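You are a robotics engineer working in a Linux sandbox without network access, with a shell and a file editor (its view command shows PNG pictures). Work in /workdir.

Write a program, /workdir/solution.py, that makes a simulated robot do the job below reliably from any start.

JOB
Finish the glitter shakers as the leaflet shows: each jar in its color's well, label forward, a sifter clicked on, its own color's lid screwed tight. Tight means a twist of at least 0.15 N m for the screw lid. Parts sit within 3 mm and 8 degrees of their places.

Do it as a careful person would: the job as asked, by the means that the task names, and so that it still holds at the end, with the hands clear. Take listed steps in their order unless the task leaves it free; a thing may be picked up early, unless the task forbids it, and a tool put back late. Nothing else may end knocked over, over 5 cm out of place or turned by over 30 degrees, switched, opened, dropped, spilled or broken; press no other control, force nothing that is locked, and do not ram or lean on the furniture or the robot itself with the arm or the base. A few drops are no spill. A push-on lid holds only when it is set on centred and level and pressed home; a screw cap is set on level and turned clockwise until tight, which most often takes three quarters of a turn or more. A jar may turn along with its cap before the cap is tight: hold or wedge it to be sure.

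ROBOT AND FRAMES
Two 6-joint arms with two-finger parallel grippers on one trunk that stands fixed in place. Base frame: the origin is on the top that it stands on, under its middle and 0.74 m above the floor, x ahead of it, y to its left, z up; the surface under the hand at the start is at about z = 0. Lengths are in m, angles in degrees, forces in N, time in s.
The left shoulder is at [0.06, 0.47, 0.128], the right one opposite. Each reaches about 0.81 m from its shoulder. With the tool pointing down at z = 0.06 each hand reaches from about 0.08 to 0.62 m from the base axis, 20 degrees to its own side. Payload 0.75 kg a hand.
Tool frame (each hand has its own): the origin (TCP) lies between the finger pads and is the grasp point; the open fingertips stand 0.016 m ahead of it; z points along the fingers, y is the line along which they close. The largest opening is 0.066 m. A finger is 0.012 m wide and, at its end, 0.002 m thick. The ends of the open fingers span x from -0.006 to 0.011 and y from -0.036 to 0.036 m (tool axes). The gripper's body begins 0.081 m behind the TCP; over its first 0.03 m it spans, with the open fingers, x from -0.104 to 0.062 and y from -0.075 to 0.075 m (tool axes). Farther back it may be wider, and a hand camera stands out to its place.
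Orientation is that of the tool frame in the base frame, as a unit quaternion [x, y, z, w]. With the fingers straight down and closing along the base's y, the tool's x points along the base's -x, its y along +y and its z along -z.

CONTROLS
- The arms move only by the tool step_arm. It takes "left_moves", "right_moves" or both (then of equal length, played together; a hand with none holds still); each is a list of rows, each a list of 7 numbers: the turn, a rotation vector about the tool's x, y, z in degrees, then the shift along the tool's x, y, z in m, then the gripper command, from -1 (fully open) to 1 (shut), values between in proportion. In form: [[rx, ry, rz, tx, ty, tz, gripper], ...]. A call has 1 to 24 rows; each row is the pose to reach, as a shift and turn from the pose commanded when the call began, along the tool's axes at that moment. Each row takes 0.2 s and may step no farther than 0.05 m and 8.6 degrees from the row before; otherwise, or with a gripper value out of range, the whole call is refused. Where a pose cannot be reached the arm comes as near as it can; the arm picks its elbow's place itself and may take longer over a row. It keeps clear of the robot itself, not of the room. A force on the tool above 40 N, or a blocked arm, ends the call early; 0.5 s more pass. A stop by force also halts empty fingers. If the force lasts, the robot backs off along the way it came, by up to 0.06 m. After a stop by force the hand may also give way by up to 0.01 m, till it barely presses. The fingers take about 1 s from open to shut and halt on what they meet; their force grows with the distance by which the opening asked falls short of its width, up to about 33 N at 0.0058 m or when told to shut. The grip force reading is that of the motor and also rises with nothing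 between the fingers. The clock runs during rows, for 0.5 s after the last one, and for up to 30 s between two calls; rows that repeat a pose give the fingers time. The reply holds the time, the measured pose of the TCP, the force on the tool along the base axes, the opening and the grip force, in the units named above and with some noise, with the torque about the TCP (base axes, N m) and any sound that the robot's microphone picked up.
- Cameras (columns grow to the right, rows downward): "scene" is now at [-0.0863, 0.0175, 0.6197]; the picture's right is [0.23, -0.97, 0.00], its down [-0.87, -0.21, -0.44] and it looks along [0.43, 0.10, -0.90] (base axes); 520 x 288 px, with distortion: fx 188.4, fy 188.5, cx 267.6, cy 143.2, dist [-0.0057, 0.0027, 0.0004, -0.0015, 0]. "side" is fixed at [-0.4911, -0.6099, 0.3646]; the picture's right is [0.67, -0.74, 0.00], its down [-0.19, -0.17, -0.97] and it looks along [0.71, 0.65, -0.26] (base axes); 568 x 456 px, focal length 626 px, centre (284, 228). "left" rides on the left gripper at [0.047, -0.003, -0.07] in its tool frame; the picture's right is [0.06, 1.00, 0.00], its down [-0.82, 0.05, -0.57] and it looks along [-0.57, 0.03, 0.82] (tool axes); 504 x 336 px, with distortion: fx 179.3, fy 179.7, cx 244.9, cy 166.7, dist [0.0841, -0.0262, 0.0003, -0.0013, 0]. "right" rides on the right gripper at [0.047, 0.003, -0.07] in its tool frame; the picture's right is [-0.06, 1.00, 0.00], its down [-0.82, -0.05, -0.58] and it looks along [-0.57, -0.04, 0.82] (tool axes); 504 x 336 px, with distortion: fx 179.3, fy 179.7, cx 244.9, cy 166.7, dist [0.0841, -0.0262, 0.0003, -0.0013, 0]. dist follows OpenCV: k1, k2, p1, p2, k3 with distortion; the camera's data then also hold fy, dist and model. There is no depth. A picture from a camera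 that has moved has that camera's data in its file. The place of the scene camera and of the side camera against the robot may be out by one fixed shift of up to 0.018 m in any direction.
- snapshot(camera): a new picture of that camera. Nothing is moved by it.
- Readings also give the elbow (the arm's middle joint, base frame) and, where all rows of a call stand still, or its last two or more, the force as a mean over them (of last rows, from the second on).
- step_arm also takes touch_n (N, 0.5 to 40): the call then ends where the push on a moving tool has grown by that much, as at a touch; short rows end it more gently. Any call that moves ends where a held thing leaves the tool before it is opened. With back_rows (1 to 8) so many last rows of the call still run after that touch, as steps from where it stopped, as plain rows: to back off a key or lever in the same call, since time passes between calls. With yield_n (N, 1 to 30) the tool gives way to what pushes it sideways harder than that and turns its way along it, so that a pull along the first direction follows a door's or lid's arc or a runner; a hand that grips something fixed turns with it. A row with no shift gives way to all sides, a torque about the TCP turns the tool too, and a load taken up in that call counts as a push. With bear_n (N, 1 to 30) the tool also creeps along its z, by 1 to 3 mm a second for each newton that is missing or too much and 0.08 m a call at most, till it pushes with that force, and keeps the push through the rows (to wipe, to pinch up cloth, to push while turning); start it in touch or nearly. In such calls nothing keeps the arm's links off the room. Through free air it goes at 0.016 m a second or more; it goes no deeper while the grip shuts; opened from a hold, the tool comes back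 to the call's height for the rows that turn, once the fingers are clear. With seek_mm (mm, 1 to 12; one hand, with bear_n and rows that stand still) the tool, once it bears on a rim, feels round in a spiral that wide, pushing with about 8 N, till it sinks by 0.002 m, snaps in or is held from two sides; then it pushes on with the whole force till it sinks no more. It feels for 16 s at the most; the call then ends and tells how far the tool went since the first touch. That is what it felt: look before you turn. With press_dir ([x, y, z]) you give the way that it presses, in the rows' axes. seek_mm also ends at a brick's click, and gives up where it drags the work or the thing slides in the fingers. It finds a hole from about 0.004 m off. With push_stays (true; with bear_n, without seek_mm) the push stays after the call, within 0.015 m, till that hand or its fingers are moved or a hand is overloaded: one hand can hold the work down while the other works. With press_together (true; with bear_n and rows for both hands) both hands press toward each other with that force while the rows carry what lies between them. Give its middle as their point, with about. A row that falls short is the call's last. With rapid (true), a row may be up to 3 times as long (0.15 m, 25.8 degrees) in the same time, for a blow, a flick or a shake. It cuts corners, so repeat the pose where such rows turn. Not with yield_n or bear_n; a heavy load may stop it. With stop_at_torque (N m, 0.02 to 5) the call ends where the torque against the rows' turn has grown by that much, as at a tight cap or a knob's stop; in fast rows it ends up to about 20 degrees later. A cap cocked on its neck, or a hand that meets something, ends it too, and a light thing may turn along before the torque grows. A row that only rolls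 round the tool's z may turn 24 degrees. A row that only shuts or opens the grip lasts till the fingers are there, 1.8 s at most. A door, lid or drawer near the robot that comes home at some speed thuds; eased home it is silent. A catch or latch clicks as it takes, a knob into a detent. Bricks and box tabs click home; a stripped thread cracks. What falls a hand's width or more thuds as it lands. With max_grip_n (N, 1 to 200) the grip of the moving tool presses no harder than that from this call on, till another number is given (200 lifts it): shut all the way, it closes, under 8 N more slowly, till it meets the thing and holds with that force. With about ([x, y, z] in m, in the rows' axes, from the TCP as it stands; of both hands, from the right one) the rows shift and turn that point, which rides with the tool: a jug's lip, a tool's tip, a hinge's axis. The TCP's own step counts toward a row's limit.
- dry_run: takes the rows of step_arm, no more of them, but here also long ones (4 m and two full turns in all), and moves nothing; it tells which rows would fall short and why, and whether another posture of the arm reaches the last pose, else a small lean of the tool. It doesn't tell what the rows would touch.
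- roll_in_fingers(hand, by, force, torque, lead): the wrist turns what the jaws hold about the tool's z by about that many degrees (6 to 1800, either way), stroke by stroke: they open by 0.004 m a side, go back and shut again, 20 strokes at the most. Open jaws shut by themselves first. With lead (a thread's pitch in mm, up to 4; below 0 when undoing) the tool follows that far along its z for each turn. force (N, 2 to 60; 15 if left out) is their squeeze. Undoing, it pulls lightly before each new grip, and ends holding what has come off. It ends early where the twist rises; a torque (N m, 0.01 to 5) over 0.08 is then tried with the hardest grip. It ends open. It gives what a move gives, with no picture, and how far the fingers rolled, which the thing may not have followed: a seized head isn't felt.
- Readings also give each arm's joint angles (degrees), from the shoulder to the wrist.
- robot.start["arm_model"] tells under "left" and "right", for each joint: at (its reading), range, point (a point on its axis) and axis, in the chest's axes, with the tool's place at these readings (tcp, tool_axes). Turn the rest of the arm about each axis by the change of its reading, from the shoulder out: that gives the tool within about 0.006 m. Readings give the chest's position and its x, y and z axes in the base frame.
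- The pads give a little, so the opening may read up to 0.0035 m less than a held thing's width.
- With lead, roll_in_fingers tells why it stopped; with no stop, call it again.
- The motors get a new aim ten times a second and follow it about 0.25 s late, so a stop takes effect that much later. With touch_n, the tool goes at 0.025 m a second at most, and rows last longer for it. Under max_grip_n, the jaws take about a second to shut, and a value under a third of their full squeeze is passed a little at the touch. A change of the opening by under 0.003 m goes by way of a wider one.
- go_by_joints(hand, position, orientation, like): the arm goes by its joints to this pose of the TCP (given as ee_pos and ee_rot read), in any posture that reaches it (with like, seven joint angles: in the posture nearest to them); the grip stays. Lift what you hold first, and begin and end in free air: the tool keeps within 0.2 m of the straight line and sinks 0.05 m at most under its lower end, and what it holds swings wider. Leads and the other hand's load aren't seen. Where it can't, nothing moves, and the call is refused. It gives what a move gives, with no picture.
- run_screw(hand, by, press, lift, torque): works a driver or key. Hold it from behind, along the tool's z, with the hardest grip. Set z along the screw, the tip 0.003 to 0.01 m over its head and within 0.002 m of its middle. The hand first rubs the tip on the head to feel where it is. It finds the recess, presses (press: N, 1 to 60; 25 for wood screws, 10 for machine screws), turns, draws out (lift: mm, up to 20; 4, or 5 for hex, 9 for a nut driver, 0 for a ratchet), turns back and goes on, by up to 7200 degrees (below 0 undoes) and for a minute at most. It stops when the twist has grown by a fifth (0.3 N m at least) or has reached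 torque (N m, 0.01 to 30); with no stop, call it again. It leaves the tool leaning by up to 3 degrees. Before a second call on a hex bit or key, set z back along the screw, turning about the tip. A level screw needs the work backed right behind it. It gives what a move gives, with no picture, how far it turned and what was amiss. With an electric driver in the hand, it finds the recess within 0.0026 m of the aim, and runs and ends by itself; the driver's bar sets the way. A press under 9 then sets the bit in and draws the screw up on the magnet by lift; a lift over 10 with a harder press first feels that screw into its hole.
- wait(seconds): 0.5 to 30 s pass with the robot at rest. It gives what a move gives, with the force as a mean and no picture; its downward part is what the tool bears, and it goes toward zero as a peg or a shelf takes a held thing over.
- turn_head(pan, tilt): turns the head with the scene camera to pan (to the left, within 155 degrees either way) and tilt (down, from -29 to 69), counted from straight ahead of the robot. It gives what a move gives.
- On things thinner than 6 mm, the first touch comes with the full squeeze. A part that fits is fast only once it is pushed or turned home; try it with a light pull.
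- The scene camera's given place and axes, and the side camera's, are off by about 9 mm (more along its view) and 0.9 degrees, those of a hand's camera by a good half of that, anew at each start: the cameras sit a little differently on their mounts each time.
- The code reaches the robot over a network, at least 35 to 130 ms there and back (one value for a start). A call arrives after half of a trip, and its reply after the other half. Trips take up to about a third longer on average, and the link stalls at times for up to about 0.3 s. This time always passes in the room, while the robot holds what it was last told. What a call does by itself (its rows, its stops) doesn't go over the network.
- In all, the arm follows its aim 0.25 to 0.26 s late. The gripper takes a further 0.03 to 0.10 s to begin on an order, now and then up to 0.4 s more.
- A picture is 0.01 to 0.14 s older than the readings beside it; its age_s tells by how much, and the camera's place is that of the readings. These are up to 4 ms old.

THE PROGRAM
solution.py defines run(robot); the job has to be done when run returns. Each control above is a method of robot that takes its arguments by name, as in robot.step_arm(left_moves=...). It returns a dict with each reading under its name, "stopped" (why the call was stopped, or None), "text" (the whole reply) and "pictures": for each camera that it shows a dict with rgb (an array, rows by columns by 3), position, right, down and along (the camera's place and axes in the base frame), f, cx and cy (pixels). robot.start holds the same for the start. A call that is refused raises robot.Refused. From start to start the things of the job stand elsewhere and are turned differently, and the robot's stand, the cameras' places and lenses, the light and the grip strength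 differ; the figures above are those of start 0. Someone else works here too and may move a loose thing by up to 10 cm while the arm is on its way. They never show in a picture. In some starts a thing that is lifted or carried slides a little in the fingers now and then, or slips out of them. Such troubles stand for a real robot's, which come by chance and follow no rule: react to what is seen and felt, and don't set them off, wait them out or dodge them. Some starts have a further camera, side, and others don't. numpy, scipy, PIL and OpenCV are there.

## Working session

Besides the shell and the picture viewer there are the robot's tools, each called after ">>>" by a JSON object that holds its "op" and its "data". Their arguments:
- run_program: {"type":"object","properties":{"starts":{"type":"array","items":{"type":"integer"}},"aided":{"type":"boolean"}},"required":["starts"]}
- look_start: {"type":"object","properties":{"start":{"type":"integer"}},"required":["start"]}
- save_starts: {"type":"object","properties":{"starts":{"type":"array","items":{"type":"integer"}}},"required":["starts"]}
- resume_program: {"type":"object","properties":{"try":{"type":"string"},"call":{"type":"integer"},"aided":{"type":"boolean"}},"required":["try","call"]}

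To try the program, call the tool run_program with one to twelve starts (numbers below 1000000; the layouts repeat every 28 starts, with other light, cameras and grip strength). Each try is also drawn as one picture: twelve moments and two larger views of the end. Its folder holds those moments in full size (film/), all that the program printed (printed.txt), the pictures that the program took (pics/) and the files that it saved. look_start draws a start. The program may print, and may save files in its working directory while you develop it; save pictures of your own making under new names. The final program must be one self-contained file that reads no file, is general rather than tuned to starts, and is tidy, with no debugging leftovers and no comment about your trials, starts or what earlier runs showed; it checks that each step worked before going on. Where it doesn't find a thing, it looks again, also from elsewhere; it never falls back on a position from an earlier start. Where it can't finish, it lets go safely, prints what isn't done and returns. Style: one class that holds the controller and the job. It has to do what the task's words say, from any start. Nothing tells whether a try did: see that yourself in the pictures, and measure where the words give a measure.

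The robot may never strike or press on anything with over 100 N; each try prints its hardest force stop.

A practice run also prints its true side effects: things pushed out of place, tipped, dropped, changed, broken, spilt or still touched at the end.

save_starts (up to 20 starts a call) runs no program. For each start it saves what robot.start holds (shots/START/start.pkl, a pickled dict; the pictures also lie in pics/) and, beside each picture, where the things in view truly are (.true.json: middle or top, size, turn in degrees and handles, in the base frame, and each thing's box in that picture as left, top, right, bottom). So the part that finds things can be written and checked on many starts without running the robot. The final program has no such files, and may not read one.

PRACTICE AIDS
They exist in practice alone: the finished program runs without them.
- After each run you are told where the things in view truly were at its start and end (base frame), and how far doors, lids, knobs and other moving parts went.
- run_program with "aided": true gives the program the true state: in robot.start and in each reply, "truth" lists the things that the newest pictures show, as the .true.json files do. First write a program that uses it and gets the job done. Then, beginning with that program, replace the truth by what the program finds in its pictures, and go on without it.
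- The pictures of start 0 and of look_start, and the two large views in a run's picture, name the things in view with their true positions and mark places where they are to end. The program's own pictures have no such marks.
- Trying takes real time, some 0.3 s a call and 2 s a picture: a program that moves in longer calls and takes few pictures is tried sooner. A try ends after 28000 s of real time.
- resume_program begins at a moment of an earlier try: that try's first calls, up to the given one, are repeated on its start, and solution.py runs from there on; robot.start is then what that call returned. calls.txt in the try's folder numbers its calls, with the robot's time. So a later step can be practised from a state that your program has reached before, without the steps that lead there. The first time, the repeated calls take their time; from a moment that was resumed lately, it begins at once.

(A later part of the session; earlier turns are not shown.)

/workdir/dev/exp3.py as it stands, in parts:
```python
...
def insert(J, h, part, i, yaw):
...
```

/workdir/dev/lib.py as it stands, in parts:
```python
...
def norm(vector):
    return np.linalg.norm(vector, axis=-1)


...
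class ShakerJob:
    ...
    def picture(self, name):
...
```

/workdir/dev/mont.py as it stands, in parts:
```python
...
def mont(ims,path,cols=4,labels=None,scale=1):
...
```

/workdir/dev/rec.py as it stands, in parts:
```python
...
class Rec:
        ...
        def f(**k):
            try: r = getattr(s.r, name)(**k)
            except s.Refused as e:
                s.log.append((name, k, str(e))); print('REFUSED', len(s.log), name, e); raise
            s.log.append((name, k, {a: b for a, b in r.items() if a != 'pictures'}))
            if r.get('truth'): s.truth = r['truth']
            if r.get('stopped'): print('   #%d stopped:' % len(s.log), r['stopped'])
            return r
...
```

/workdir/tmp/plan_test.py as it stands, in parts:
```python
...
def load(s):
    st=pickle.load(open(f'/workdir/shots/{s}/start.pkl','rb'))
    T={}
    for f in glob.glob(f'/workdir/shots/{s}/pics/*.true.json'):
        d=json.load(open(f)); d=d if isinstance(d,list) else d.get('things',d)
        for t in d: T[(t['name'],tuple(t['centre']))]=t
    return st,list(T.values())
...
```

>>> {"op": "run_program", "data": {"starts": [28,30,31,32,33,35,37,39,44,48,52,55], "aided": true}}

```text
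start 28: the program ran to its end; ended at 170 s after 128 calls; force stops 0; side effects: none; picture: runs/009_start28/film.png
truly, at the start (base frame, m): shaker caddy middle [0.32, 0.064, 0.019], turned -54.0 degrees; glitter jar middle [0.341, 0.408, 0.048], turned 18.0 degrees; glitter jar middle [0.148, 0.268, 0.044], turned 48.0 degrees; glitter jar middle [0.254, 0.306, 0.048], turned -142.0 degrees; glitter jar middle [0.086, 0.04, 0.044], turned 7.0 degrees; sifter middle [0.034, -0.114, 0.005], turned -1.0 degrees; screw lid middle [0.034, -0.264, 0.011], turned -11.0 degrees; sifter middle [0.276, -0.371, 0.005], turned 79.0 degrees; screw lid middle [0.386, -0.196, 0.015], turned 123.0 degrees; sifter middle [0.215, -0.192, 0.009], turned -112.0 degrees; screw lid middle [0.147, -0.03, 0.011], turned 155.0 degrees; sifter middle [0.285, -0.264, 0.009], turned -62.0 degrees; screw lid middle [0.349, -0.277, 0.015], turned 90.0 degrees; shaker leaflet middle [0.57, 0.05, 0.133], turned -90.0 degrees; lid tray middle [0.315, -0.235, 0.005], turned -90.0 degrees; jar tray middle [0.326, 0.348, 0.005], turned -96.0 degrees
truly, at the end (base frame, m): shaker caddy middle [0.32, 0.064, 0.019], turned -54.0 degrees; glitter jar middle [0.341, 0.408, 0.048], turned 18.0 degrees; glitter jar middle [0.148, 0.268, 0.044], turned 48.0 degrees; glitter jar middle [0.254, 0.306, 0.048], turned -142.0 degrees; glitter jar middle [0.086, 0.04, 0.044], turned 7.0 degrees; sifter middle [0.034, -0.114, 0.005], turned -1.0 degrees; screw lid middle [0.034, -0.264, 0.011], turned -11.0 degrees; sifter middle [0.276, -0.371, 0.005], turned 79.0 degrees; screw lid middle [0.386, -0.196, 0.015], turned 123.0 degrees; sifter middle [0.215, -0.192, 0.009],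 turned -112.0 degrees; screw lid middle [0.147, -0.03, 0.011], turned 155.0 degrees; sifter middle [0.285, -0.264, 0.009], turned -62.0 degrees; screw lid middle [0.349, -0.277, 0.015], turned 90.0 degrees; purple sock middle [0.233, -0.79, 0.004], its own corners (two of the hem, then the upper outer ends) [[0.332, -0.683, 0.005], [0.178, -0.752, 0.005], [0.168, -0.927, 0.006], [0.225, -0.927, 0.007]], the middle of its top edge [0.251, -0.767, 0.001], 100% lying open; purple sock middle [0.013, -0.79, 0.004], its own corners (two of the hem, then the upper outer ends) [[0.112, -0.683, 0.005], [-0.042, -0.752, 0.005], [-0.052, -0.927, 0.006], [0.005, -0.927, 0.007]], the middle of its top edge [0.031, -0.767, 0.001], 100% lying open; jar tray middle [0.326, 0.348, 0.005], turned -96.0 degrees

start 30: the program ran to its end; ended at 94 s after 57 calls; force stops 0; side effects: none; picture: runs/009_start30/film.png
truly, at the start (base frame, m): shaker caddy middle [0.295, -0.052, 0.019], turned 1.0 degrees; glitter jar middle [0.315, 0.291, 0.048], turned 89.0 degrees; glitter jar middle [0.169, 0.248, 0.044], turned -105.0 degrees; glitter jar middle [0.445, 0.105, 0.044], turned -176.0 degrees; glitter jar middle [0.505, 0.378, 0.044], turned 67.0 degrees; sifter middle [0.241, -0.216, 0.009], turned 132.0 degrees; screw lid middle [0.083, -0.124, 0.011], turned 151.0 degrees; sifter middle [0.276, 0.135, 0.005], turned -35.0 degrees; screw lid middle [0.163, -0.181, 0.011], turned -95.0 degrees; sifter middle [0.451, -0.31, 0.009], turned -113.0 degrees; screw lid middle [0.326, -0.206, 0.015], turned 121.0 degrees; sifter middle [0.458, -0.243, 0.009], turned -76.0 degrees; screw lid middle [0.634, -0.279, 0.011], turned 158.0 degrees; lid tray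 middle [0.365, -0.235, 0.005], turned -90.0 degrees; shaker leaflet middle [0.62, 0.045, 0.133], turned -90.0 degrees; teal t-shirt middle [0.443, -0.47, 0.032], its own corners (two of the hem, then the upper outer ends) [[0.364, -0.475, 0.001], [0.436, -0.466, 0.001], [0.493, -0.569, 0.001], [0.388, -0.394, 0.001]], the middle of its top edge [0.527, -0.493, 0.005], 20% lying open
truly, at the end (base frame, m): shaker caddy middle [0.295, -0.052, 0.019], turned 1.0 degrees; glitter jar middle [0.315, 0.291, 0.048], turned 89.0 degrees; glitter jar middle [0.169, 0.248, 0.044], turned -105.0 degrees; glitter jar middle [0.445, 0.105, 0.044], turned -176.0 degrees; glitter jar middle [0.505, 0.378, 0.044], turned 67.0 degrees; sifter middle [0.241, -0.216, 0.009], turned 132.0 degrees; screw lid middle [0.083, -0.124, 0.011], turned 151.0 degrees; sifter middle [0.276, 0.135, 0.005], turned -35.0 degrees; screw lid middle [0.163, -0.181, 0.011], turned -95.0 degrees; sifter middle [0.451, -0.31, 0.009], turned -113.0 degrees; screw lid middle [0.326, -0.206, 0.015], turned 121.0 degrees; sifter middle [0.458, -0.243, 0.009], turned -76.0 degrees; screw lid middle [0.634, -0.279, 0.011], turned 158.0 degrees; purple sock middle [0.063, -0.79, 0.004], its own corners (two of the hem, then the upper outer ends) [[0.162, -0.683, 0.005], [0.009, -0.752, 0.005], [-0.002, -0.927, 0.006], [0.055, -0.927, 0.007]], the middle of its top edge [0.081, -0.767, 0.001], 100% lying open; purple sock middle [0.283, -0.79, 0.004], its own corners (two of the hem, then the upper outer ends) [[0.382, -0.682, 0.005], [0.229, -0.752, 0.005], [0.218, -0.927, 0.006], [0.275, -0.927, 0.007]], the middle of its top edge [0.301, -0.767, 0.001], 100% lying open

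start 31: the program ran to its end; ended at 94 s after 58 calls; force stops 0; side effects: none; picture: runs/009_start31/film.png
truly, at the start (base frame, m): shaker caddy middle [0.328, 0.067, 0.019], turned -90.0 degrees; glitter jar middle [0.503, 0.398, 0.044], turned 57.0 degrees; glitter jar middle [0.275, 0.499, 0.044], turned -10.0 degrees; glitter jar middle [0.223, 0.326, 0.044], turned -112.0 degrees; glitter jar middle [0.353, 0.486, 0.044], turned -75.0 degrees; sifter middle [0.474, -0.311, 0.009], turned 21.0 degrees; screw lid middle [0.237, -0.032, 0.011], turned 130.0 degrees; sifter middle [0.193, 0.058, 0.005], turned -39.0 degrees; screw lid middle [0.182, -0.11, 0.011], turned -64.0 degrees; sifter middle [0.478, -0.243, 0.009], turned -11.0 degrees; screw lid middle [0.108, -0.109, 0.011], turned 122.0 degrees; sifter middle [0.551, -0.267, 0.005], turned 160.0 degrees; screw lid middle [0.457, -0.014, 0.011], turned -23.0 degrees; lid tray middle [0.365, -0.235, 0.005], turned -90.0 degrees; jar tray middle [0.36, 0.335, 0.005], turned -90.0 degrees; shaker leaflet middle [0.62, 0.05, 0.133], turned -90.0 degrees
truly, at the end (base frame, m): shaker caddy middle [0.328, 0.067, 0.019], turned -90.0 degrees; glitter jar middle [0.503, 0.398, 0.044], turned 57.0 degrees; glitter jar middle [0.275, 0.499, 0.044], turned -10.0 degrees; glitter jar middle [0.223, 0.326, 0.044], turned -112.0 degrees; glitter jar middle [0.353, 0.486, 0.044], turned -75.0 degrees; sifter middle [0.474, -0.311, 0.009], turned 21.0 degrees; screw lid middle [0.237, -0.032, 0.011], turned 130.0 degrees; sifter middle [0.193, 0.058, 0.005], turned -39.0 degrees; screw lid middle [0.182, -0.11, 0.011], turned -64.0 degrees; sifter middle [0.478, -0.243, 0.009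], turned -11.0 degrees; screw lid middle [0.108, -0.109, 0.011], turned 122.0 degrees; sifter middle [0.551, -0.267, 0.005], turned 160.0 degrees; screw lid middle [0.457, -0.014, 0.011], turned -23.0 degrees; purple sock middle [0.283, -0.79, 0.004], its own corners (two of the hem, then the upper outer ends) [[0.382, -0.683, 0.005], [0.228, -0.752, 0.005], [0.218, -0.927, 0.006], [0.275, -0.927, 0.007]], the middle of its top edge [0.301, -0.767, 0.001], 100% lying open; purple sock middle [0.063, -0.79, 0.004], its own corners (two of the hem, then the upper outer ends) [[0.162, -0.683, 0.005], [0.008, -0.752, 0.005], [-0.002, -0.927, 0.006], [0.055, -0.927, 0.007]], the middle of its top edge [0.081, -0.767, 0.001], 100% lying open; teal t-shirt middle [0.443, -0.471, 0.032], its own corners (two of the hem, then the upper outer ends) [[0.364, -0.475, 0.001], [0.436, -0.467, 0.001], [0.492, -0.569, 0.001], [0.388, -0.394, 0.001]], the middle of its top edge [0.527, -0.493, 0.005], 20% lying open

start 32: the program ran to its end; ended at 98 s after 58 calls; force stops 0; side effects: none; picture: runs/009_start32/film.png
truly, at the start (base frame, m): shaker caddy middle [0.294, 0.07, 0.019], turned 50.0 degrees; glitter jar middle [0.399, 0.5, 0.044], turned -180.0 degrees; glitter jar middle [0.436, 0.265, 0.048], turned -55.0 degrees; glitter jar middle [0.45, 0.371, 0.048], turned -176.0 degrees; glitter jar middle [0.233, 0.332, 0.044], turned 160.0 degrees; sifter middle [0.391, -0.163, 0.009], turned -56.0 degrees; screw lid middle [0.359, -0.242, 0.015], turned -92.0 degrees; sifter middle [0.244, -0.298, 0.009], turned -8.0 degrees; screw lid middle [0.471, 0.084, 0.011], turned -28.0 degrees; sifter middle [0.118, -0.208, 0.005], turned 139.0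 degrees; screw lid middle [0.469, -0.086, 0.011], turned 55.0 degrees; sifter middle [0.573, -0.313, 0.005], turned 157.0 degrees; screw lid middle [0.436, -0.266, 0.015], turned 44.0 degrees; lid tray middle [0.365, -0.235, 0.005], turned -90.0 degrees; teal t-shirt middle [0.443, -0.471, 0.032], its own corners (two of the hem, then the upper outer ends) [[0.364, -0.475, 0.001], [0.436, -0.467, 0.001], [0.492, -0.569, 0.001], [0.388, -0.394, 0.001]], the middle of its top edge [0.527, -0.493, 0.005], 20% lying open; jar tray middle [0.396, 0.331, 0.005], turned -90.0 degrees
truly, at the end (base frame, m): shaker caddy middle [0.294, 0.07, 0.019], turned 50.0 degrees; glitter jar middle [0.399, 0.5, 0.044], turned -180.0 degrees; glitter jar middle [0.436, 0.265, 0.048], turned -55.0 degrees; glitter jar middle [0.45, 0.371, 0.048], turned -176.0 degrees; glitter jar middle [0.233, 0.332, 0.044], turned 160.0 degrees; sifter middle [0.391, -0.163, 0.009], turned -56.0 degrees; screw lid middle [0.359, -0.242, 0.015], turned -92.0 degrees; sifter middle [0.244, -0.298, 0.009], turned -8.0 degrees; screw lid middle [0.471, 0.084, 0.011], turned -28.0 degrees; sifter middle [0.118, -0.208, 0.005], turned 139.0 degrees; screw lid middle [0.469, -0.086, 0.011], turned 55.0 degrees; sifter middle [0.573, -0.313, 0.005], turned 157.0 degrees; screw lid middle [0.436, -0.266, 0.015], turned 44.0 degrees; purple sock middle [0.283, -0.79, 0.004], its own corners (two of the hem, then the upper outer ends) [[0.382, -0.683, 0.005], [0.228, -0.752, 0.005], [0.218, -0.927, 0.006], [0.275, -0.927, 0.007]], the middle of its top edge [0.301, -0.767, 0.001], 100% lying open; purple sock middle [0.063, -0.79, 0.004], its own corners (two of the hem, then the upper outer ends) [[0.162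, -0.683, 0.005], [0.008, -0.752, 0.005], [-0.002, -0.927, 0.006], [0.055, -0.927, 0.007]], the middle of its top edge [0.081, -0.767, 0.001], 100% lying open; teal t-shirt middle [0.443, -0.471, 0.032], its own corners (two of the hem, then the upper outer ends) [[0.364, -0.475, 0.001], [0.436, -0.467, 0.001], [0.492, -0.569, 0.001], [0.388, -0.394, 0.001]], the middle of its top edge [0.527, -0.493, 0.005], 20% lying open

start 33: the program ran to its end; ended at 97 s after 58 calls; force stops 0; side effects: none; picture: runs/009_start33/film.png
truly, at the start (base frame, m): shaker caddy middle [0.28, 0.05, 0.019], turned -90.0 degrees; glitter jar middle [0.329, 0.354, 0.048], turned 33.0 degrees; glitter jar middle [0.186, 0.083, 0.044], turned -160.0 degrees; glitter jar middle [0.094, 0.126, 0.044], turned -95.0 degrees; glitter jar middle [0.369, 0.132, 0.044], turned -108.0 degrees; sifter middle [0.054, -0.102, 0.005], turned 73.0 degrees; screw lid middle [0.206, -0.201, 0.015], turned 155.0 degrees; sifter middle [0.179, -0.03, 0.005], turned -23.0 degrees; screw lid middle [0.366, -0.251, 0.015], turned -65.0 degrees; sifter middle [0.378, -0.072, 0.005], turned 142.0 degrees; screw lid middle [0.138, -0.121, 0.011], turned 77.0 degrees; sifter middle [0.425, 0.051, 0.005], turned -33.0 degrees; screw lid middle [0.285, -0.279, 0.015], turned 68.0 degrees; shaker leaflet middle [0.57, 0.05, 0.133], turned -90.0 degrees; lid tray middle [0.315, -0.235, 0.005], turned -90.0 degrees; teal t-shirt middle [0.393, -0.471, 0.032], its own corners (two of the hem, then the upper outer ends) [[0.314, -0.475, 0.001], [0.386, -0.467, 0.001], [0.442, -0.569, 0.001], [0.338, -0.394, 0.001]], the middle of its top edge [0.477, -0.493, 0.005], 20% lying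 open
truly, at the end (base frame, m): shaker caddy middle [0.28, 0.05, 0.019], turned -90.0 degrees; glitter jar middle [0.329, 0.354, 0.048], turned 33.0 degrees; glitter jar middle [0.186, 0.083, 0.044], turned -160.0 degrees; glitter jar middle [0.094, 0.126, 0.044], turned -95.0 degrees; glitter jar middle [0.369, 0.132, 0.044], turned -108.0 degrees; sifter middle [0.054, -0.102, 0.005], turned 73.0 degrees; screw lid middle [0.206, -0.201, 0.015], turned 155.0 degrees; sifter middle [0.179, -0.03, 0.005], turned -23.0 degrees; screw lid middle [0.366, -0.251, 0.015], turned -65.0 degrees; sifter middle [0.378, -0.072, 0.005], turned 142.0 degrees; screw lid middle [0.138, -0.121, 0.011], turned 77.0 degrees; sifter middle [0.425, 0.051, 0.005], turned -33.0 degrees; screw lid middle [0.285, -0.279, 0.015], turned 68.0 degrees; purple sock middle [0.233, -0.79, 0.004], its own corners (two of the hem, then the upper outer ends) [[0.332, -0.683, 0.005], [0.178, -0.752, 0.005], [0.168, -0.927, 0.006], [0.225, -0.927, 0.007]], the middle of its top edge [0.251, -0.767, 0.001], 100% lying open; purple sock middle [0.013, -0.79, 0.004], its own corners (two of the hem, then the upper outer ends) [[0.112, -0.683, 0.005], [-0.042, -0.752, 0.005], [-0.052, -0.927, 0.006], [0.005, -0.927, 0.007]], the middle of its top edge [0.031, -0.767, 0.001], 100% lying open; teal t-shirt middle [0.393, -0.471, 0.032], its own corners (two of the hem, then the upper outer ends) [[0.314, -0.475, 0.001], [0.386, -0.467, 0.001], [0.442, -0.569, 0.001], [0.338, -0.394, 0.001]], the middle of its top edge [0.477, -0.493, 0.005], 20% lying open

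start 35: the program ran to its end; ended at 166 s after 127 calls; force stops 0; side effects: none; picture: runs/009_start35/film.png
truly, at the start (base frame, m): shaker caddy middle [0.232, 0.064, 0.019], turned -86.0 degrees; glitter jar middle [0.343, 0.415, 0.048], turned -92.0 degrees; glitter jar middle [0.269, 0.352, 0.048], turned 87.0 degrees; glitter jar middle [0.324, 0.178, 0.044], turned 94.0 degrees; glitter jar middle [0.141, 0.358, 0.044], turned -81.0 degrees; sifter middle [0.099, -0.331, 0.005], turned 65.0 degrees; screw lid middle [0.018, -0.21, 0.011], turned -59.0 degrees; sifter middle [0.2, -0.356, 0.005], turned -39.0 degrees; screw lid middle [0.473, -0.274, 0.011], turned 55.0 degrees; sifter middle [0.148, -0.228, 0.009], turned 101.0 degrees; screw lid middle [0.092, -0.087, 0.011], turned 119.0 degrees; sifter middle [0.356, -0.004, 0.005], turned 96.0 degrees; screw lid middle [0.303, -0.31, 0.015], turned -45.0 degrees; teal t-shirt middle [0.343, -0.471, 0.032], its own corners (two of the hem, then the upper outer ends) [[0.264, -0.475, 0.001], [0.336, -0.467, 0.001], [0.392, -0.569, 0.001], [0.288, -0.394, 0.001]], the middle of its top edge [0.427, -0.493, 0.005], 20% lying open; shaker leaflet middle [0.526, 0.091, 0.133], turned -91.0 degrees; lid tray middle [0.265, -0.235, 0.005], turned -90.0 degrees
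truly, at the end (base frame, m): shaker caddy middle [0.232, 0.064, 0.019], turned -86.0 degrees; glitter jar middle [0.343, 0.415, 0.048], turned -92.0 degrees; glitter jar middle [0.269, 0.352, 0.048], turned 87.0 degrees; glitter jar middle [0.324, 0.178, 0.044], turned 94.0 degrees; glitter jar middle [0.141, 0.358, 0.044], turned -81.0 degrees; sifter middle [0.099, -0.331, 0.005], turned 65.0 degrees; screw lid middle [0.018, -0.21, 0.011], turned -59.0 degrees; sifter middle [0.2, -0.356, 0.005], turned -39.0 degrees; screw lid middle [0.473, -0.274, 0.011], turned 55.0 degrees; sifter middle [0.148, -0.228, 0.009], turned 101.0 degrees; screw lid middle [0.092, -0.087, 0.011], turned 119.0 degrees; sifter middle [0.356, -0.004, 0.005], turned 96.0 degrees; screw lid middle [0.303, -0.31, 0.015], turned -45.0 degrees; purple sock middle [0.183, -0.79, 0.004], its own corners (two of the hem, then the upper outer ends) [[0.282, -0.683, 0.005], [0.128, -0.752, 0.005], [0.118, -0.927, 0.006], [0.175, -0.927, 0.007]], the middle of its top edge [0.201, -0.767, 0.001], 100% lying open; purple sock middle [-0.037, -0.79, 0.004], its own corners (two of the hem, then the upper outer ends) [[0.062, -0.683, 0.005], [-0.092, -0.752, 0.005], [-0.102, -0.927, 0.006], [-0.045, -0.927, 0.007]], the middle of its top edge [-0.019, -0.767, 0.001], 100% lying open; jar tray middle [0.288, 0.339, 0.005], turned -86.0 degrees

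start 37: the program ran to its end; ended at 95 s after 58 calls; force stops 0; side effects: none; picture: runs/009_start37/film.png
truly, at the start (base frame, m): shaker caddy middle [0.244, 0.133, 0.019], turned 156.0 degrees; glitter jar middle [0.222, 0.439, 0.053], turned 3.0 degrees; glitter jar middle [0.264, 0.458, 0.048], turned 8.0 degrees; glitter jar middle [0.299, 0.358, 0.048], turned -149.0 degrees; glitter jar middle [0.435, 0.302, 0.044], turned -15.0 degrees; sifter middle [0.405, -0.033, 0.005], turned 39.0 degrees; screw lid middle [0.205, -0.345, 0.011], turned 178.0 degrees; sifter middle [0.428, -0.207, 0.009], turned 86.0 degrees; screw lid middle [0.323, -0.027, 0.011], turned 112.0 degrees; sifter middle [0.519, -0.253, 0.005], turned 111.0 degrees; screw lid middle [0.271, -0.182, 0.015], turned -6.0 degrees; sifter middle [0.297, -0.119, 0.009], turned -109.0 degrees; screw lid middle [0.344, -0.192, 0.015], turned 99.0 degrees; shaker leaflet middle [0.57, 0.1, 0.133], turned -90.0 degrees; lid tray middle [0.315, -0.185, 0.005], turned -90.0 degrees; jar tray middle [0.31, 0.385, 0.005], turned -90.0 degrees
truly, at the end (base frame, m): shaker caddy middle [0.244, 0.133, 0.019], turned 156.0 degrees; glitter jar middle [0.222, 0.439, 0.053], turned 3.0 degrees; glitter jar middle [0.264, 0.458, 0.048], turned 8.0 degrees; glitter jar middle [0.299, 0.358, 0.048], turned -149.0 degrees; glitter jar middle [0.435, 0.302, 0.044], turned -15.0 degrees; sifter middle [0.405, -0.033, 0.005], turned 39.0 degrees; screw lid middle [0.205, -0.345, 0.011], turned 178.0 degrees; sifter middle [0.428, -0.207, 0.009], turned 86.0 degrees; screw lid middle [0.323, -0.027, 0.011], turned 112.0 degrees; sifter middle [0.519, -0.253, 0.005],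 turned 111.0 degrees; screw lid middle [0.271, -0.182, 0.015], turned -6.0 degrees; sifter middle [0.297, -0.119, 0.009], turned -109.0 degrees; screw lid middle [0.344, -0.192, 0.015], turned 99.0 degrees; purple sock middle [0.233, -0.74, 0.004], its own corners (two of the hem, then the upper outer ends) [[0.332, -0.632, 0.005], [0.179, -0.702, 0.005], [0.168, -0.877, 0.006], [0.225, -0.877, 0.007]], the middle of its top edge [0.251, -0.717, 0.001], 100% lying open; purple sock middle [0.013, -0.74, 0.004], its own corners (two of the hem, then the upper outer ends) [[0.112, -0.633, 0.005], [-0.041, -0.702, 0.005], [-0.052, -0.877, 0.006], [0.005, -0.877, 0.007]], the middle of its top edge [0.031, -0.717, 0.001], 100% lying open

start 39: the program ran to its end; ended at 171 s after 128 calls; force stops 0; side effects: none; picture: runs/009_start39/film.png
truly, at the start (base frame, m): shaker caddy middle [0.33, 0.05, 0.019], turned -90.0 degrees; glitter jar middle [0.416, 0.099, 0.044], turned 126.0 degrees; glitter jar middle [0.463, 0.171, 0.044], turned -156.0 degrees; glitter jar middle [0.139, 0.037, 0.044], turned -74.0 degrees; glitter jar middle [0.372, 0.303, 0.048], turned -57.0 degrees; sifter middle [0.217, 0.01, 0.005], turned 171.0 degrees; screw lid middle [0.47, -0.01, 0.011], turned -177.0 degrees; sifter middle [0.271, -0.263, 0.009], turned -104.0 degrees; screw lid middle [0.614, -0.219, 0.011], turned -80.0 degrees; sifter middle [0.481, 0.108, 0.005], turned -98.0 degrees; screw lid middle [0.116, -0.294, 0.011], turned 55.0 degrees; sifter middle [0.438, -0.111, 0.005], turned 109.0 degrees; screw lid middle [0.064, -0.118, 0.011], turned 10.0 degrees; lid tray middle [0.365, -0.235, 0.005], turned -90.0 degrees; jar tray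 middle [0.377, 0.336, 0.005], turned -83.0 degrees; shaker leaflet middle [0.62, 0.05, 0.133], turned -90.0 degrees
truly, at the end (base frame, m): shaker caddy middle [0.33, 0.05, 0.019], turned -90.0 degrees; glitter jar middle [0.416, 0.099, 0.044], turned 126.0 degrees; glitter jar middle [0.463, 0.171, 0.044], turned -156.0 degrees; glitter jar middle [0.139, 0.037, 0.044], turned -74.0 degrees; glitter jar middle [0.372, 0.303, 0.048], turned -57.0 degrees; sifter middle [0.217, 0.01, 0.005], turned 171.0 degrees; screw lid middle [0.47, -0.01, 0.011], turned -177.0 degrees; sifter middle [0.271, -0.263, 0.009], turned -104.0 degrees; screw lid middle [0.614, -0.219, 0.011], turned -80.0 degrees; sifter middle [0.481, 0.108, 0.005], turned -98.0 degrees; screw lid middle [0.116, -0.294, 0.011], turned 55.0 degrees; sifter middle [0.438, -0.111, 0.005], turned 109.0 degrees; screw lid middle [0.064, -0.118, 0.011], turned 10.0 degrees; purple sock middle [0.063, -0.79, 0.004], its own corners (two of the hem, then the upper outer ends) [[0.162, -0.683, 0.005], [0.008, -0.752, 0.005], [-0.002, -0.927, 0.006], [0.055, -0.927, 0.007]], the middle of its top edge [0.081, -0.767, 0.001], 100% lying open; purple sock middle [0.283, -0.79, 0.004], its own corners (two of the hem, then the upper outer ends) [[0.382, -0.683, 0.005], [0.228, -0.752, 0.005], [0.218, -0.927, 0.006], [0.275, -0.927, 0.007]], the middle of its top edge [0.301, -0.767, 0.001], 100% lying open; jar tray middle [0.377, 0.336, 0.005], turned -83.0 degrees

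start 44: the program ran to its end; ended at 177 s after 128 calls; force stops 0; side effects: none; picture: runs/009_start44/film.png
truly, at the start (base frame, m): shaker caddy middle [0.28, 0.1, 0.019], turned -90.0 degrees; glitter jar middle [0.356, 0.505, 0.044], turned 13.0 degrees; glitter jar middle [0.394, 0.432, 0.048], turned -16.0 degrees; glitter jar middle [0.182, 0.192, 0.044], turned -39.0 degrees; glitter jar middle [0.101, 0.149, 0.044], turned 146.0 degrees; sifter middle [0.08, -0.298, 0.005], turned 99.0 degrees; screw lid middle [0.213, -0.137, 0.015], turned -120.0 degrees; sifter middle [0.004, -0.079, 0.005], turned 97.0 degrees; screw lid middle [0.389, -0.029, 0.011], turned -58.0 degrees; sifter middle [0.307, -0.128, 0.009], turned -147.0 degrees; screw lid middle [0.155, -0.054, 0.011], turned -100.0 degrees; sifter middle [0.162, -0.341, 0.005], turned -90.0 degrees; screw lid middle [0.485, -0.152, 0.011], turned 4.0 degrees; lid tray middle [0.315, -0.185, 0.005], turned -90.0 degrees; shaker leaflet middle [0.57, 0.1, 0.133], turned -90.0 degrees; jar tray middle [0.336, 0.378, 0.005], turned -97.0 degrees
truly, at the end (base frame, m): shaker caddy middle [0.28, 0.1, 0.019], turned -90.0 degrees; glitter jar middle [0.356, 0.505, 0.044], turned 13.0 degrees; glitter jar middle [0.394, 0.432, 0.048], turned -16.0 degrees; glitter jar middle [0.182, 0.192, 0.044], turned -39.0 degrees; glitter jar middle [0.101, 0.149, 0.044], turned 146.0 degrees; sifter middle [0.08, -0.298, 0.005], turned 99.0 degrees; screw lid middle [0.213, -0.137, 0.015], turned -120.0 degrees; sifter middle [0.004, -0.079, 0.005], turned 97.0 degrees; screw lid middle [0.389, -0.029, 0.011], turned -58.0 degrees; sifter middle [0.307, -0.128, 0.009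], turned -147.0 degrees; screw lid middle [0.155, -0.054, 0.011], turned -100.0 degrees; sifter middle [0.162, -0.341, 0.005], turned -90.0 degrees; screw lid middle [0.485, -0.152, 0.011], turned 4.0 degrees; purple sock middle [0.233, -0.74, 0.004], its own corners (two of the hem, then the upper outer ends) [[0.332, -0.632, 0.005], [0.179, -0.702, 0.005], [0.168, -0.877, 0.006], [0.225, -0.877, 0.007]], the middle of its top edge [0.251, -0.717, 0.001], 100% lying open; jar tray middle [0.336, 0.378, 0.005], turned -97.0 degrees; purple sock middle [0.013, -0.74, 0.004], its own corners (two of the hem, then the upper outer ends) [[0.112, -0.633, 0.005], [-0.041, -0.702, 0.005], [-0.052, -0.877, 0.006], [0.005, -0.877, 0.007]], the middle of its top edge [0.031, -0.717, 0.001], 100% lying open

start 48: the program ran to its end; ended at 172 s after 127 calls; force stops 0; side effects: none; picture: runs/009_start48/film.png
truly, at the start (base frame, m): shaker caddy middle [0.191, 0.147, 0.019], turned -178.0 degrees; glitter jar middle [0.308, 0.394, 0.048], turned 162.0 degrees; glitter jar middle [0.413, 0.171, 0.044], turned 70.0 degrees; glitter jar middle [0.42, 0.299, 0.048], turned 88.0 degrees; glitter jar middle [0.406, 0.016, 0.044], turned 83.0 degrees; screw lid middle [0.222, -0.107, 0.011], turned -145.0 degrees; sifter middle [0.465, -0.076, 0.005], turned 18.0 degrees; screw lid middle [0.557, -0.237, 0.011], turned 110.0 degrees; sifter middle [0.163, 0.049, 0.005], turned -68.0 degrees; screw lid middle [0.276, -0.211, 0.015], turned 5.0 degrees; sifter middle [0.222, -0.192, 0.01], turned 0.0 degrees; screw lid middle [0.292, -0.049, 0.011], turned 95.0 degrees; jar tray middle [0.36, 0.36, 0.005], turned -97.0 degrees; lid tray middle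 [0.365, -0.235, 0.005], turned -90.0 degrees; shaker leaflet middle [0.627, 0.055, 0.133], turned -90.0 degrees
truly, at the end (base frame, m): shaker caddy middle [0.191, 0.147, 0.019], turned -178.0 degrees; glitter jar middle [0.308, 0.394, 0.048], turned 162.0 degrees; glitter jar middle [0.413, 0.171, 0.044], turned 70.0 degrees; glitter jar middle [0.42, 0.299, 0.048], turned 88.0 degrees; glitter jar middle [0.406, 0.016, 0.044], turned 83.0 degrees; screw lid middle [0.222, -0.107, 0.011], turned -145.0 degrees; sifter middle [0.465, -0.076, 0.005], turned 18.0 degrees; screw lid middle [0.557, -0.237, 0.011], turned 110.0 degrees; sifter middle [0.163, 0.049, 0.005], turned -68.0 degrees; screw lid middle [0.276, -0.211, 0.015], turned 5.0 degrees; sifter middle [0.222, -0.192, 0.01], turned 0.0 degrees; screw lid middle [0.292, -0.049, 0.011], turned 95.0 degrees; purple sock middle [0.063, -0.79, 0.004], its own corners (two of the hem, then the upper outer ends) [[0.162, -0.683, 0.005], [0.008, -0.752, 0.005], [-0.002, -0.927, 0.006], [0.055, -0.927, 0.007]], the middle of its top edge [0.081, -0.767, 0.001], 100% lying open; purple sock middle [0.283, -0.79, 0.004], its own corners (two of the hem, then the upper outer ends) [[0.382, -0.683, 0.005], [0.228, -0.752, 0.005], [0.218, -0.927, 0.006], [0.275, -0.927, 0.007]], the middle of its top edge [0.301, -0.767, 0.001], 100% lying open; jar tray middle [0.36, 0.36, 0.005], turned -97.0 degrees

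start 52: the program ran to its end; ended at 97 s after 58 calls; force stops 0; side effects: none; picture: runs/009_start52/film.png
truly, at the start (base frame, m): shaker caddy middle [0.33, 0.1, 0.019], turned -90.0 degrees; glitter jar middle [0.461, 0.228, 0.044], turned -152.0 degrees; glitter jar middle [0.157, 0.18, 0.044], turned -82.0 degrees; glitter jar middle [0.242, 0.166, 0.044], turned 160.0 degrees; glitter jar middle [0.425, 0.323, 0.048], turned 127.0 degrees; sifter middle [0.202, 0.067, 0.005], turned -78.0 degrees; screw lid middle [0.481, -0.131, 0.015], turned -154.0 degrees; sifter middle [0.165, -0.262, 0.005], turned -41.0 degrees; screw lid middle [0.342, -0.241, 0.015], turned -85.0 degrees; sifter middle [0.443, -0.019, 0.005], turned -7.0 degrees; screw lid middle [0.11, -0.01, 0.011], turned 1.0 degrees; sifter middle [0.199, -0.09, 0.005], turned 88.0 degrees; screw lid middle [0.421, 0.09, 0.011], turned 47.0 degrees; lid tray middle [0.365, -0.185, 0.005], turned -90.0 degrees; jar tray middle [0.401, 0.377, 0.005], turned -93.0 degrees; shaker leaflet middle [0.62, 0.1, 0.133], turned -90.0 degrees
truly, at the end (base frame, m): shaker caddy middle [0.33, 0.1, 0.019], turned -90.0 degrees; glitter jar middle [0.461, 0.228, 0.044], turned -152.0 degrees; glitter jar middle [0.157, 0.18, 0.044], turned -82.0 degrees; glitter jar middle [0.242, 0.166, 0.044], turned 160.0 degrees; glitter jar middle [0.425, 0.323, 0.048], turned 127.0 degrees; sifter middle [0.202, 0.067, 0.005], turned -78.0 degrees; screw lid middle [0.481, -0.131, 0.015], turned -154.0 degrees; sifter middle [0.165, -0.262, 0.005], turned -41.0 degrees; screw lid middle [0.342, -0.241, 0.015], turned -85.0 degrees; sifter middle [0.443, -0.019, 0.005], turned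 -7.0 degrees; screw lid middle [0.11, -0.01, 0.011], turned 1.0 degrees; sifter middle [0.199, -0.09, 0.005], turned 88.0 degrees; screw lid middle [0.421, 0.09, 0.011], turned 47.0 degrees; purple sock middle [0.063, -0.74, 0.004], its own corners (two of the hem, then the upper outer ends) [[0.162, -0.633, 0.005], [0.009, -0.702, 0.005], [-0.002, -0.877, 0.006], [0.055, -0.877, 0.007]], the middle of its top edge [0.081, -0.717, 0.001], 100% lying open; purple sock middle [0.283, -0.74, 0.004], its own corners (two of the hem, then the upper outer ends) [[0.382, -0.632, 0.005], [0.229, -0.702, 0.005], [0.218, -0.877, 0.006], [0.275, -0.877, 0.007]], the middle of its top edge [0.301, -0.717, 0.001], 100% lying open

start 55: the program ran to its end; ended at 179 s after 128 calls; force stops 0; side effects: none; picture: runs/009_start55/film.png
truly, at the start (base frame, m): shaker caddy middle [0.318, 0.052, 0.019], turned -89.0 degrees; glitter jar middle [0.11, 0.327, 0.044], turned 46.0 degrees; glitter jar middle [0.201, 0.106, 0.044], turned -121.0 degrees; glitter jar middle [0.326, 0.28, 0.048], turned 34.0 degrees; glitter jar middle [0.479, -0.01, 0.044], turned -80.0 degrees; sifter middle [0.078, -0.241, 0.005], turned 173.0 degrees; screw lid middle [0.345, -0.201, 0.015], turned -88.0 degrees; sifter middle [0.125, -0.043, 0.005], turned 137.0 degrees; screw lid middle [0.457, -0.079, 0.011], turned 110.0 degrees; sifter middle [0.326, -0.312, 0.009], turned -113.0 degrees; screw lid middle [0.259, -0.187, 0.015], turned 30.0 degrees; sifter middle [0.105, -0.163, 0.005], turned -21.0 degrees; screw lid middle [0.654, -0.226, 0.011], turned -4.0 degrees; lid tray middle [0.365, -0.235, 0.005], turned -90.0 degrees; shaker leaflet middle [0.626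, 0.035, 0.133], turned -90.0 degrees; teal t-shirt middle [0.443, -0.471, 0.032], its own corners (two of the hem, then the upper outer ends) [[0.364, -0.475, 0.001], [0.436, -0.467, 0.001], [0.492, -0.569, 0.001], [0.388, -0.394, 0.001]], the middle of its top edge [0.527, -0.493, 0.005], 20% lying open
truly, at the end (base frame, m): shaker caddy middle [0.318, 0.052, 0.019], turned -89.0 degrees; glitter jar middle [0.11, 0.327, 0.044], turned 46.0 degrees; glitter jar middle [0.201, 0.106, 0.044], turned -121.0 degrees; glitter jar middle [0.326, 0.28, 0.048], turned 34.0 degrees; glitter jar middle [0.479, -0.01, 0.044], turned -80.0 degrees; sifter middle [0.078, -0.241, 0.005], turned 173.0 degrees; screw lid middle [0.345, -0.201, 0.015], turned -88.0 degrees; sifter middle [0.125, -0.043, 0.005], turned 137.0 degrees; screw lid middle [0.457, -0.079, 0.011], turned 110.0 degrees; sifter middle [0.326, -0.312, 0.009], turned -113.0 degrees; screw lid middle [0.259, -0.187, 0.015], turned 30.0 degrees; sifter middle [0.105, -0.163, 0.005], turned -21.0 degrees; screw lid middle [0.654, -0.226, 0.011], turned -4.0 degrees; purple sock middle [0.063, -0.79, 0.004], its own corners (two of the hem, then the upper outer ends) [[0.162, -0.683, 0.005], [0.008, -0.752, 0.005], [-0.002, -0.927, 0.006], [0.055, -0.927, 0.007]], the middle of its top edge [0.081, -0.767, 0.001], 100% lying open; purple sock middle [0.283, -0.79, 0.004], its own corners (two of the hem, then the upper outer ends) [[0.382, -0.683, 0.005], [0.228, -0.752, 0.005], [0.218, -0.927, 0.006], [0.275, -0.927, 0.007]], the middle of its top edge [0.301, -0.767, 0.001], 100% lying open; jar tray middle [0.357, 0.346, 0.005], turned -91.0 degrees
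```

```bash
cd /workdir; python3 - <<'E'
import re,numpy as np
np.set_printoptions(precision=2, suppress=True, linewidth=200)
for s in (28,35,44):
    rows=[]
    for l in open(f'/workdir/runs/009_start{s}/out.txt'):
        m=re.match(r'(\w+) (\S+) \[(.*?)\] \[(.*?)\]',l); rows.append((m[1],float(m[2]),np.array(m[3].split(),float),np.array(m[4].split(),float)))
    print('start',s)
    for tag in dict.fromkeys(r[0] for r in rows):
        R=[r for r in rows if r[0]==tag]; P=np.array([r[2] for r in R]); Q=np.array([r[3] for r in R])
        if tag=='step': print(tag,np.diff(P[:,0]),'\n    ',np.diff(P[:,1]))
        else: print('%-6s'%tag,'dt %.1f'%(np.diff([r[1] for r in rows])[max(rows.index(R[-1]) if 0 else [id(x) for x in rows].index(id(R[-1]))-1,0)]),'mean',P.mean(0),'sd',P.std(0),'sdq',Q.std(0))
E
```

```text
start 28
zero   dt 0.7 mean [ 3.27 -0.07 -0.2 ] sd [0.19 0.04 0.07] sdq [0.01 0.03 0.05 0.   0.07 0.06]
wait   dt 1.6 mean [ 4.01 -0.11 -0.07] sd [0.21 0.12 0.09] sdq [0.02 0.03 0.07 0.   0.03 0.02]
zero4  dt 1.4 mean [ 4.44 -0.04 -0.03] sd [0.07 0.17 0.04] sdq [0.02 0.02 0.02 0.   0.   0.02]
alt0   dt 0.8 mean [-7.31  8.89 -7.23] sd [0.51 0.97 1.21] sdq [0.11 0.16 0.13 0.   0.17 0.11]
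alt1   dt 0.8 mean [ 2.09 -0.82  0.3 ] sd [0.55 1.14 1.18] sdq [0.13 0.16 0.17 0.   0.18 0.14]
altR0  dt 1.5 mean [-9.54  8.48 -6.87] sd [0.77 0.35 0.87] sdq [0.05 0.15 0.27 0.   0.16 0.04]
altR1  dt 1.6 mean [ 1.06 -1.29  0.67] sd [0.88 0.5  0.78] sdq [0.07 0.18 0.22 0.   0.12 0.07]
altT0  dt 1.3 mean [-8.99  6.76 -7.92] sd [0.62 0.87 0.3 ] sdq [0.11 0.13 0.14 0.   0.03 0.11]
altT1  dt 1.2 mean [ 1.14 -1.74  0.05] sd [0.61 0.43 0.39] sdq [0.07 0.12 0.15 0.   0.07 0.06]
step [1.1 0.7 0.7 1.4 0.9 0.  0.1 1.  0.8 1.3 0.5 1.5 1.5] 
     [ 0.   2.1  1.5  1.5  1.5  0.3  1.4  1.6  0.4 -0.2  2.6  1.3  1. ]
gbj0   dt 0.8 mean [ -0.18   0.98 -14.08] sd [0.08 0.24 0.29] sdq [0.03 0.02 0.04 0.   0.05 0.03]
gbj1   dt 0.9 mean [ 8.87 10.69 -6.92] sd [0.29 0.26 0.16] sdq [0.04 0.06 0.12 0.04 0.09 0.04]
start 35
zero   dt 0.7 mean [ 2.53 -3.1   2.36] sd [1.07 0.15 0.09] sdq [0.01 0.22 0.32 0.   0.11 0.01]
wait   dt 1.6 mean [ 3.87 -2.77  2.7 ] sd [0.05 0.05 0.14] sdq [0.01 0.04 0.03 0.   0.04 0.04]
zero4  dt 1.3 mean [ 4.12 -2.62  2.8 ] sd [0.08 0.04 0.  ] sdq [0.   0.02 0.02 0.   0.01 0.  ]
alt0   dt 0.8 mean [-7.96  9.43 -6.4 ] sd [0.69 0.38 0.51] sdq [0.05 0.15 0.29 0.05 0.2  0.08]
alt1   dt 0.7 mean [ 1.59 -0.37  0.37] sd [0.63 0.62 0.47] sdq [0.09 0.12 0.19 0.   0.11 0.1 ]
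altR0  dt 1.5 mean [-8.79 10.04 -6.6 ] sd [0.69 0.21 0.46] sdq [0.02 0.13 0.22 0.01 0.11 0.02]
altR1  dt 1.6 mean [1.69 0.01 0.38] sd [0.42 0.35 0.24] sdq [0.04 0.08 0.15 0.06 0.07 0.04]
altT0  dt 1.2 mean [-8.34  8.13 -6.4 ] sd [0.29 0.29 0.47] sdq [0.04 0.07 0.07 0.05 0.07 0.05]
altT1  dt 1.2 mean [ 1.59 -0.14  0.62] sd [0.41 0.64 0.96] sdq [0.08 0.11 0.26 0.   0.24 0.12]
step [0.8 0.8 1.2 1.3 0.1 1.3 1.  0.3 1.1 1.  0.2 1.  0.2] 
     [-0.1  0.4  0.8  1.8  0.1  1.9  1.   0.7  2.5  1.1  1.2  0.3  1.1]
gbj0   dt 0.9 mean [ -0.11   0.96 -14.45] sd [0.22 0.16 0.09] sdq [0.02 0.05 0.08 0.   0.09 0.02]
gbj1   dt 0.8 mean [ 8.71 11.31 -6.85] sd [0.16 0.21 0.11] sdq [0.04 0.03 0.06 0.05 0.03 0.05]
start 44
zero   dt 0.9 mean [-0.56  0.51  1.21] sd [0.29 0.05 0.22] sdq [0.01 0.03 0.08 0.   0.04 0.  ]
wait   dt 1.6 mean [0.31 0.66 1.4 ] sd [0.12 0.   0.  ] sdq [0.   0.02 0.04 0.   0.01 0.  ]
zero4  dt 1.4 mean [0.79 0.71 1.37] sd [0.21 0.05 0.04] sdq [0.01 0.04 0.06 0.   0.02 0.01]
alt0   dt 0.8 mean [-9.84  9.29 -7.05] sd [0.94 0.8  0.75] sdq [0.12 0.18 0.17 0.   0.09 0.07]
alt1   dt 0.8 mean [ 0.22 -0.49 -0.05] sd [0.71 0.55 0.32] sdq [0.08 0.14 0.22 0.04 0.13 0.08]
altR0  dt 1.6 mean [-9.74  9.16 -7.58] sd [0.5  0.49 1.04] sdq [0.07 0.11 0.13 0.   0.16 0.07]
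altR1  dt 1.7 mean [ 0.94 -0.14 -0.02] sd [0.37 0.41 0.89] sdq [0.05 0.07 0.22 0.05 0.22 0.09]
altT0  dt 1.3 mean [-9.84  8.56 -7.27] sd [0.55 0.16 0.22] sdq [0.01 0.1  0.17 0.05 0.07 0.02]
altT1  dt 1.3 mean [ 0.94  0.44 -0.38] sd [0.34 0.24 0.74] sdq [0.03 0.03 0.14 0.01 0.11 0.04]
step [ 0.9  1.2  0.9  1.3  0.   1.2  1.3  0.2  1.5 -0.1  1.4  0.4  1.2] 
     [0.4 0.1 1.5 1.2 1.4 1.2 1.2 1.2 1.2 1.1 1.2 0.3 1.2]
gbj0   dt 0.9 mean [ -0.36   0.64 -13.8 ] sd [0.27 0.08 0.19] sdq [0.02 0.04 0.04 0.06 0.07 0.03]
gbj1   dt 0.9 mean [ 8.94 10.48 -6.9 ] sd [0.21 0.26 0.29] sdq [0.03 0.03 0.1  0.   0.07 0.03]
```

```bash
cd /workdir
cat > dev/replay.py <<'E'
"""Offline robot that replays a run's log; pictures come from its folder."""
import pickle,glob,json,sys
import numpy as np
from PIL import Image
def load_pic(f):
    d=json.load(open(f[:-4]+'.json')); d['rgb']=np.array(Image.open(f).convert('RGB')); return d
class Refused(Exception): pass
class Replay:
    Refused=Refused
    def __init__(s,run):
        run=glob.glob(f'/workdir/runs/{run}')[0]; s.run=run
        s.L=pickle.load(open(f'{run}/log.pkl','rb')); s.log=s.L['log']; s.n=0
        fs=[f for f in sorted(glob.glob(f'{run}/pics/*.png'),key=lambda f:int(f.split('/')[-1].split('_')[0])) if '/000_' not in f]
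        s.files=dict(zip([n for n,l in enumerate(s.log) if l[0]=='snapshot'],fs))
        s.start=dict(s.L['start']); s.start['pictures']={h:load_pic(f'{run}/pics/000_{h}.png') for h in('left','right','scene')}
    def reply(s,n):
        name,k,r=s.log[n]; r=dict(r)
        if name=='snapshot': r['pictures']={k['camera']:load_pic(s.files[n])}
        return r
    def snapshot(s,camera): return s.reply(s.n)
    def views(s,J,upto=10**9,first=0):
        out=[]
        for n,(name,k,r) in enumerate(s.log[:upto]):
            if isinstance(r,str): continue
            if 'left_ee_pos' in r: J.state=r
            if name=='snapshot' and n>=first: s.n=n; v=J.picture(k['camera']); v.n=n+1; out.append(v)
        return out
    def truth(s):
        T={}
        lay=int(s.run.split('start')[-1])%28
        srcs=[json.load(open(f)) for f in glob.glob(f'/workdir/shots/{lay}/pics/*.true.json')]
        srcs=[j['things'] if isinstance(j,dict) else j for j in srcs]+[r.get('truth') or [] for _,_,r in s.log[:58] if not isinstance(r,str)]
        for j in srcs:
            for t in j:
                if 'size' in t and not any(k[0]==t['name'] and np.linalg.norm(np.array(k[1])-t['centre'])<.01 for k in T): T[(t['name'],tuple(t['centre']))]=t
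        return list(T.values())
E
python3 - <<'E'
import sys; sys.path.insert(0,'/workdir/dev')
from replay import *; from mont import mont
R=Replay('009_start37'); fs=list(R.files.values())
mont([load_pic(f)['rgb'] for f in fs[1:]],'/workdir/tmp/a.png',4,labels=range(1,25),scale=.75); print(len(fs),len(R.truth()))
E
```

```text
25 16
```

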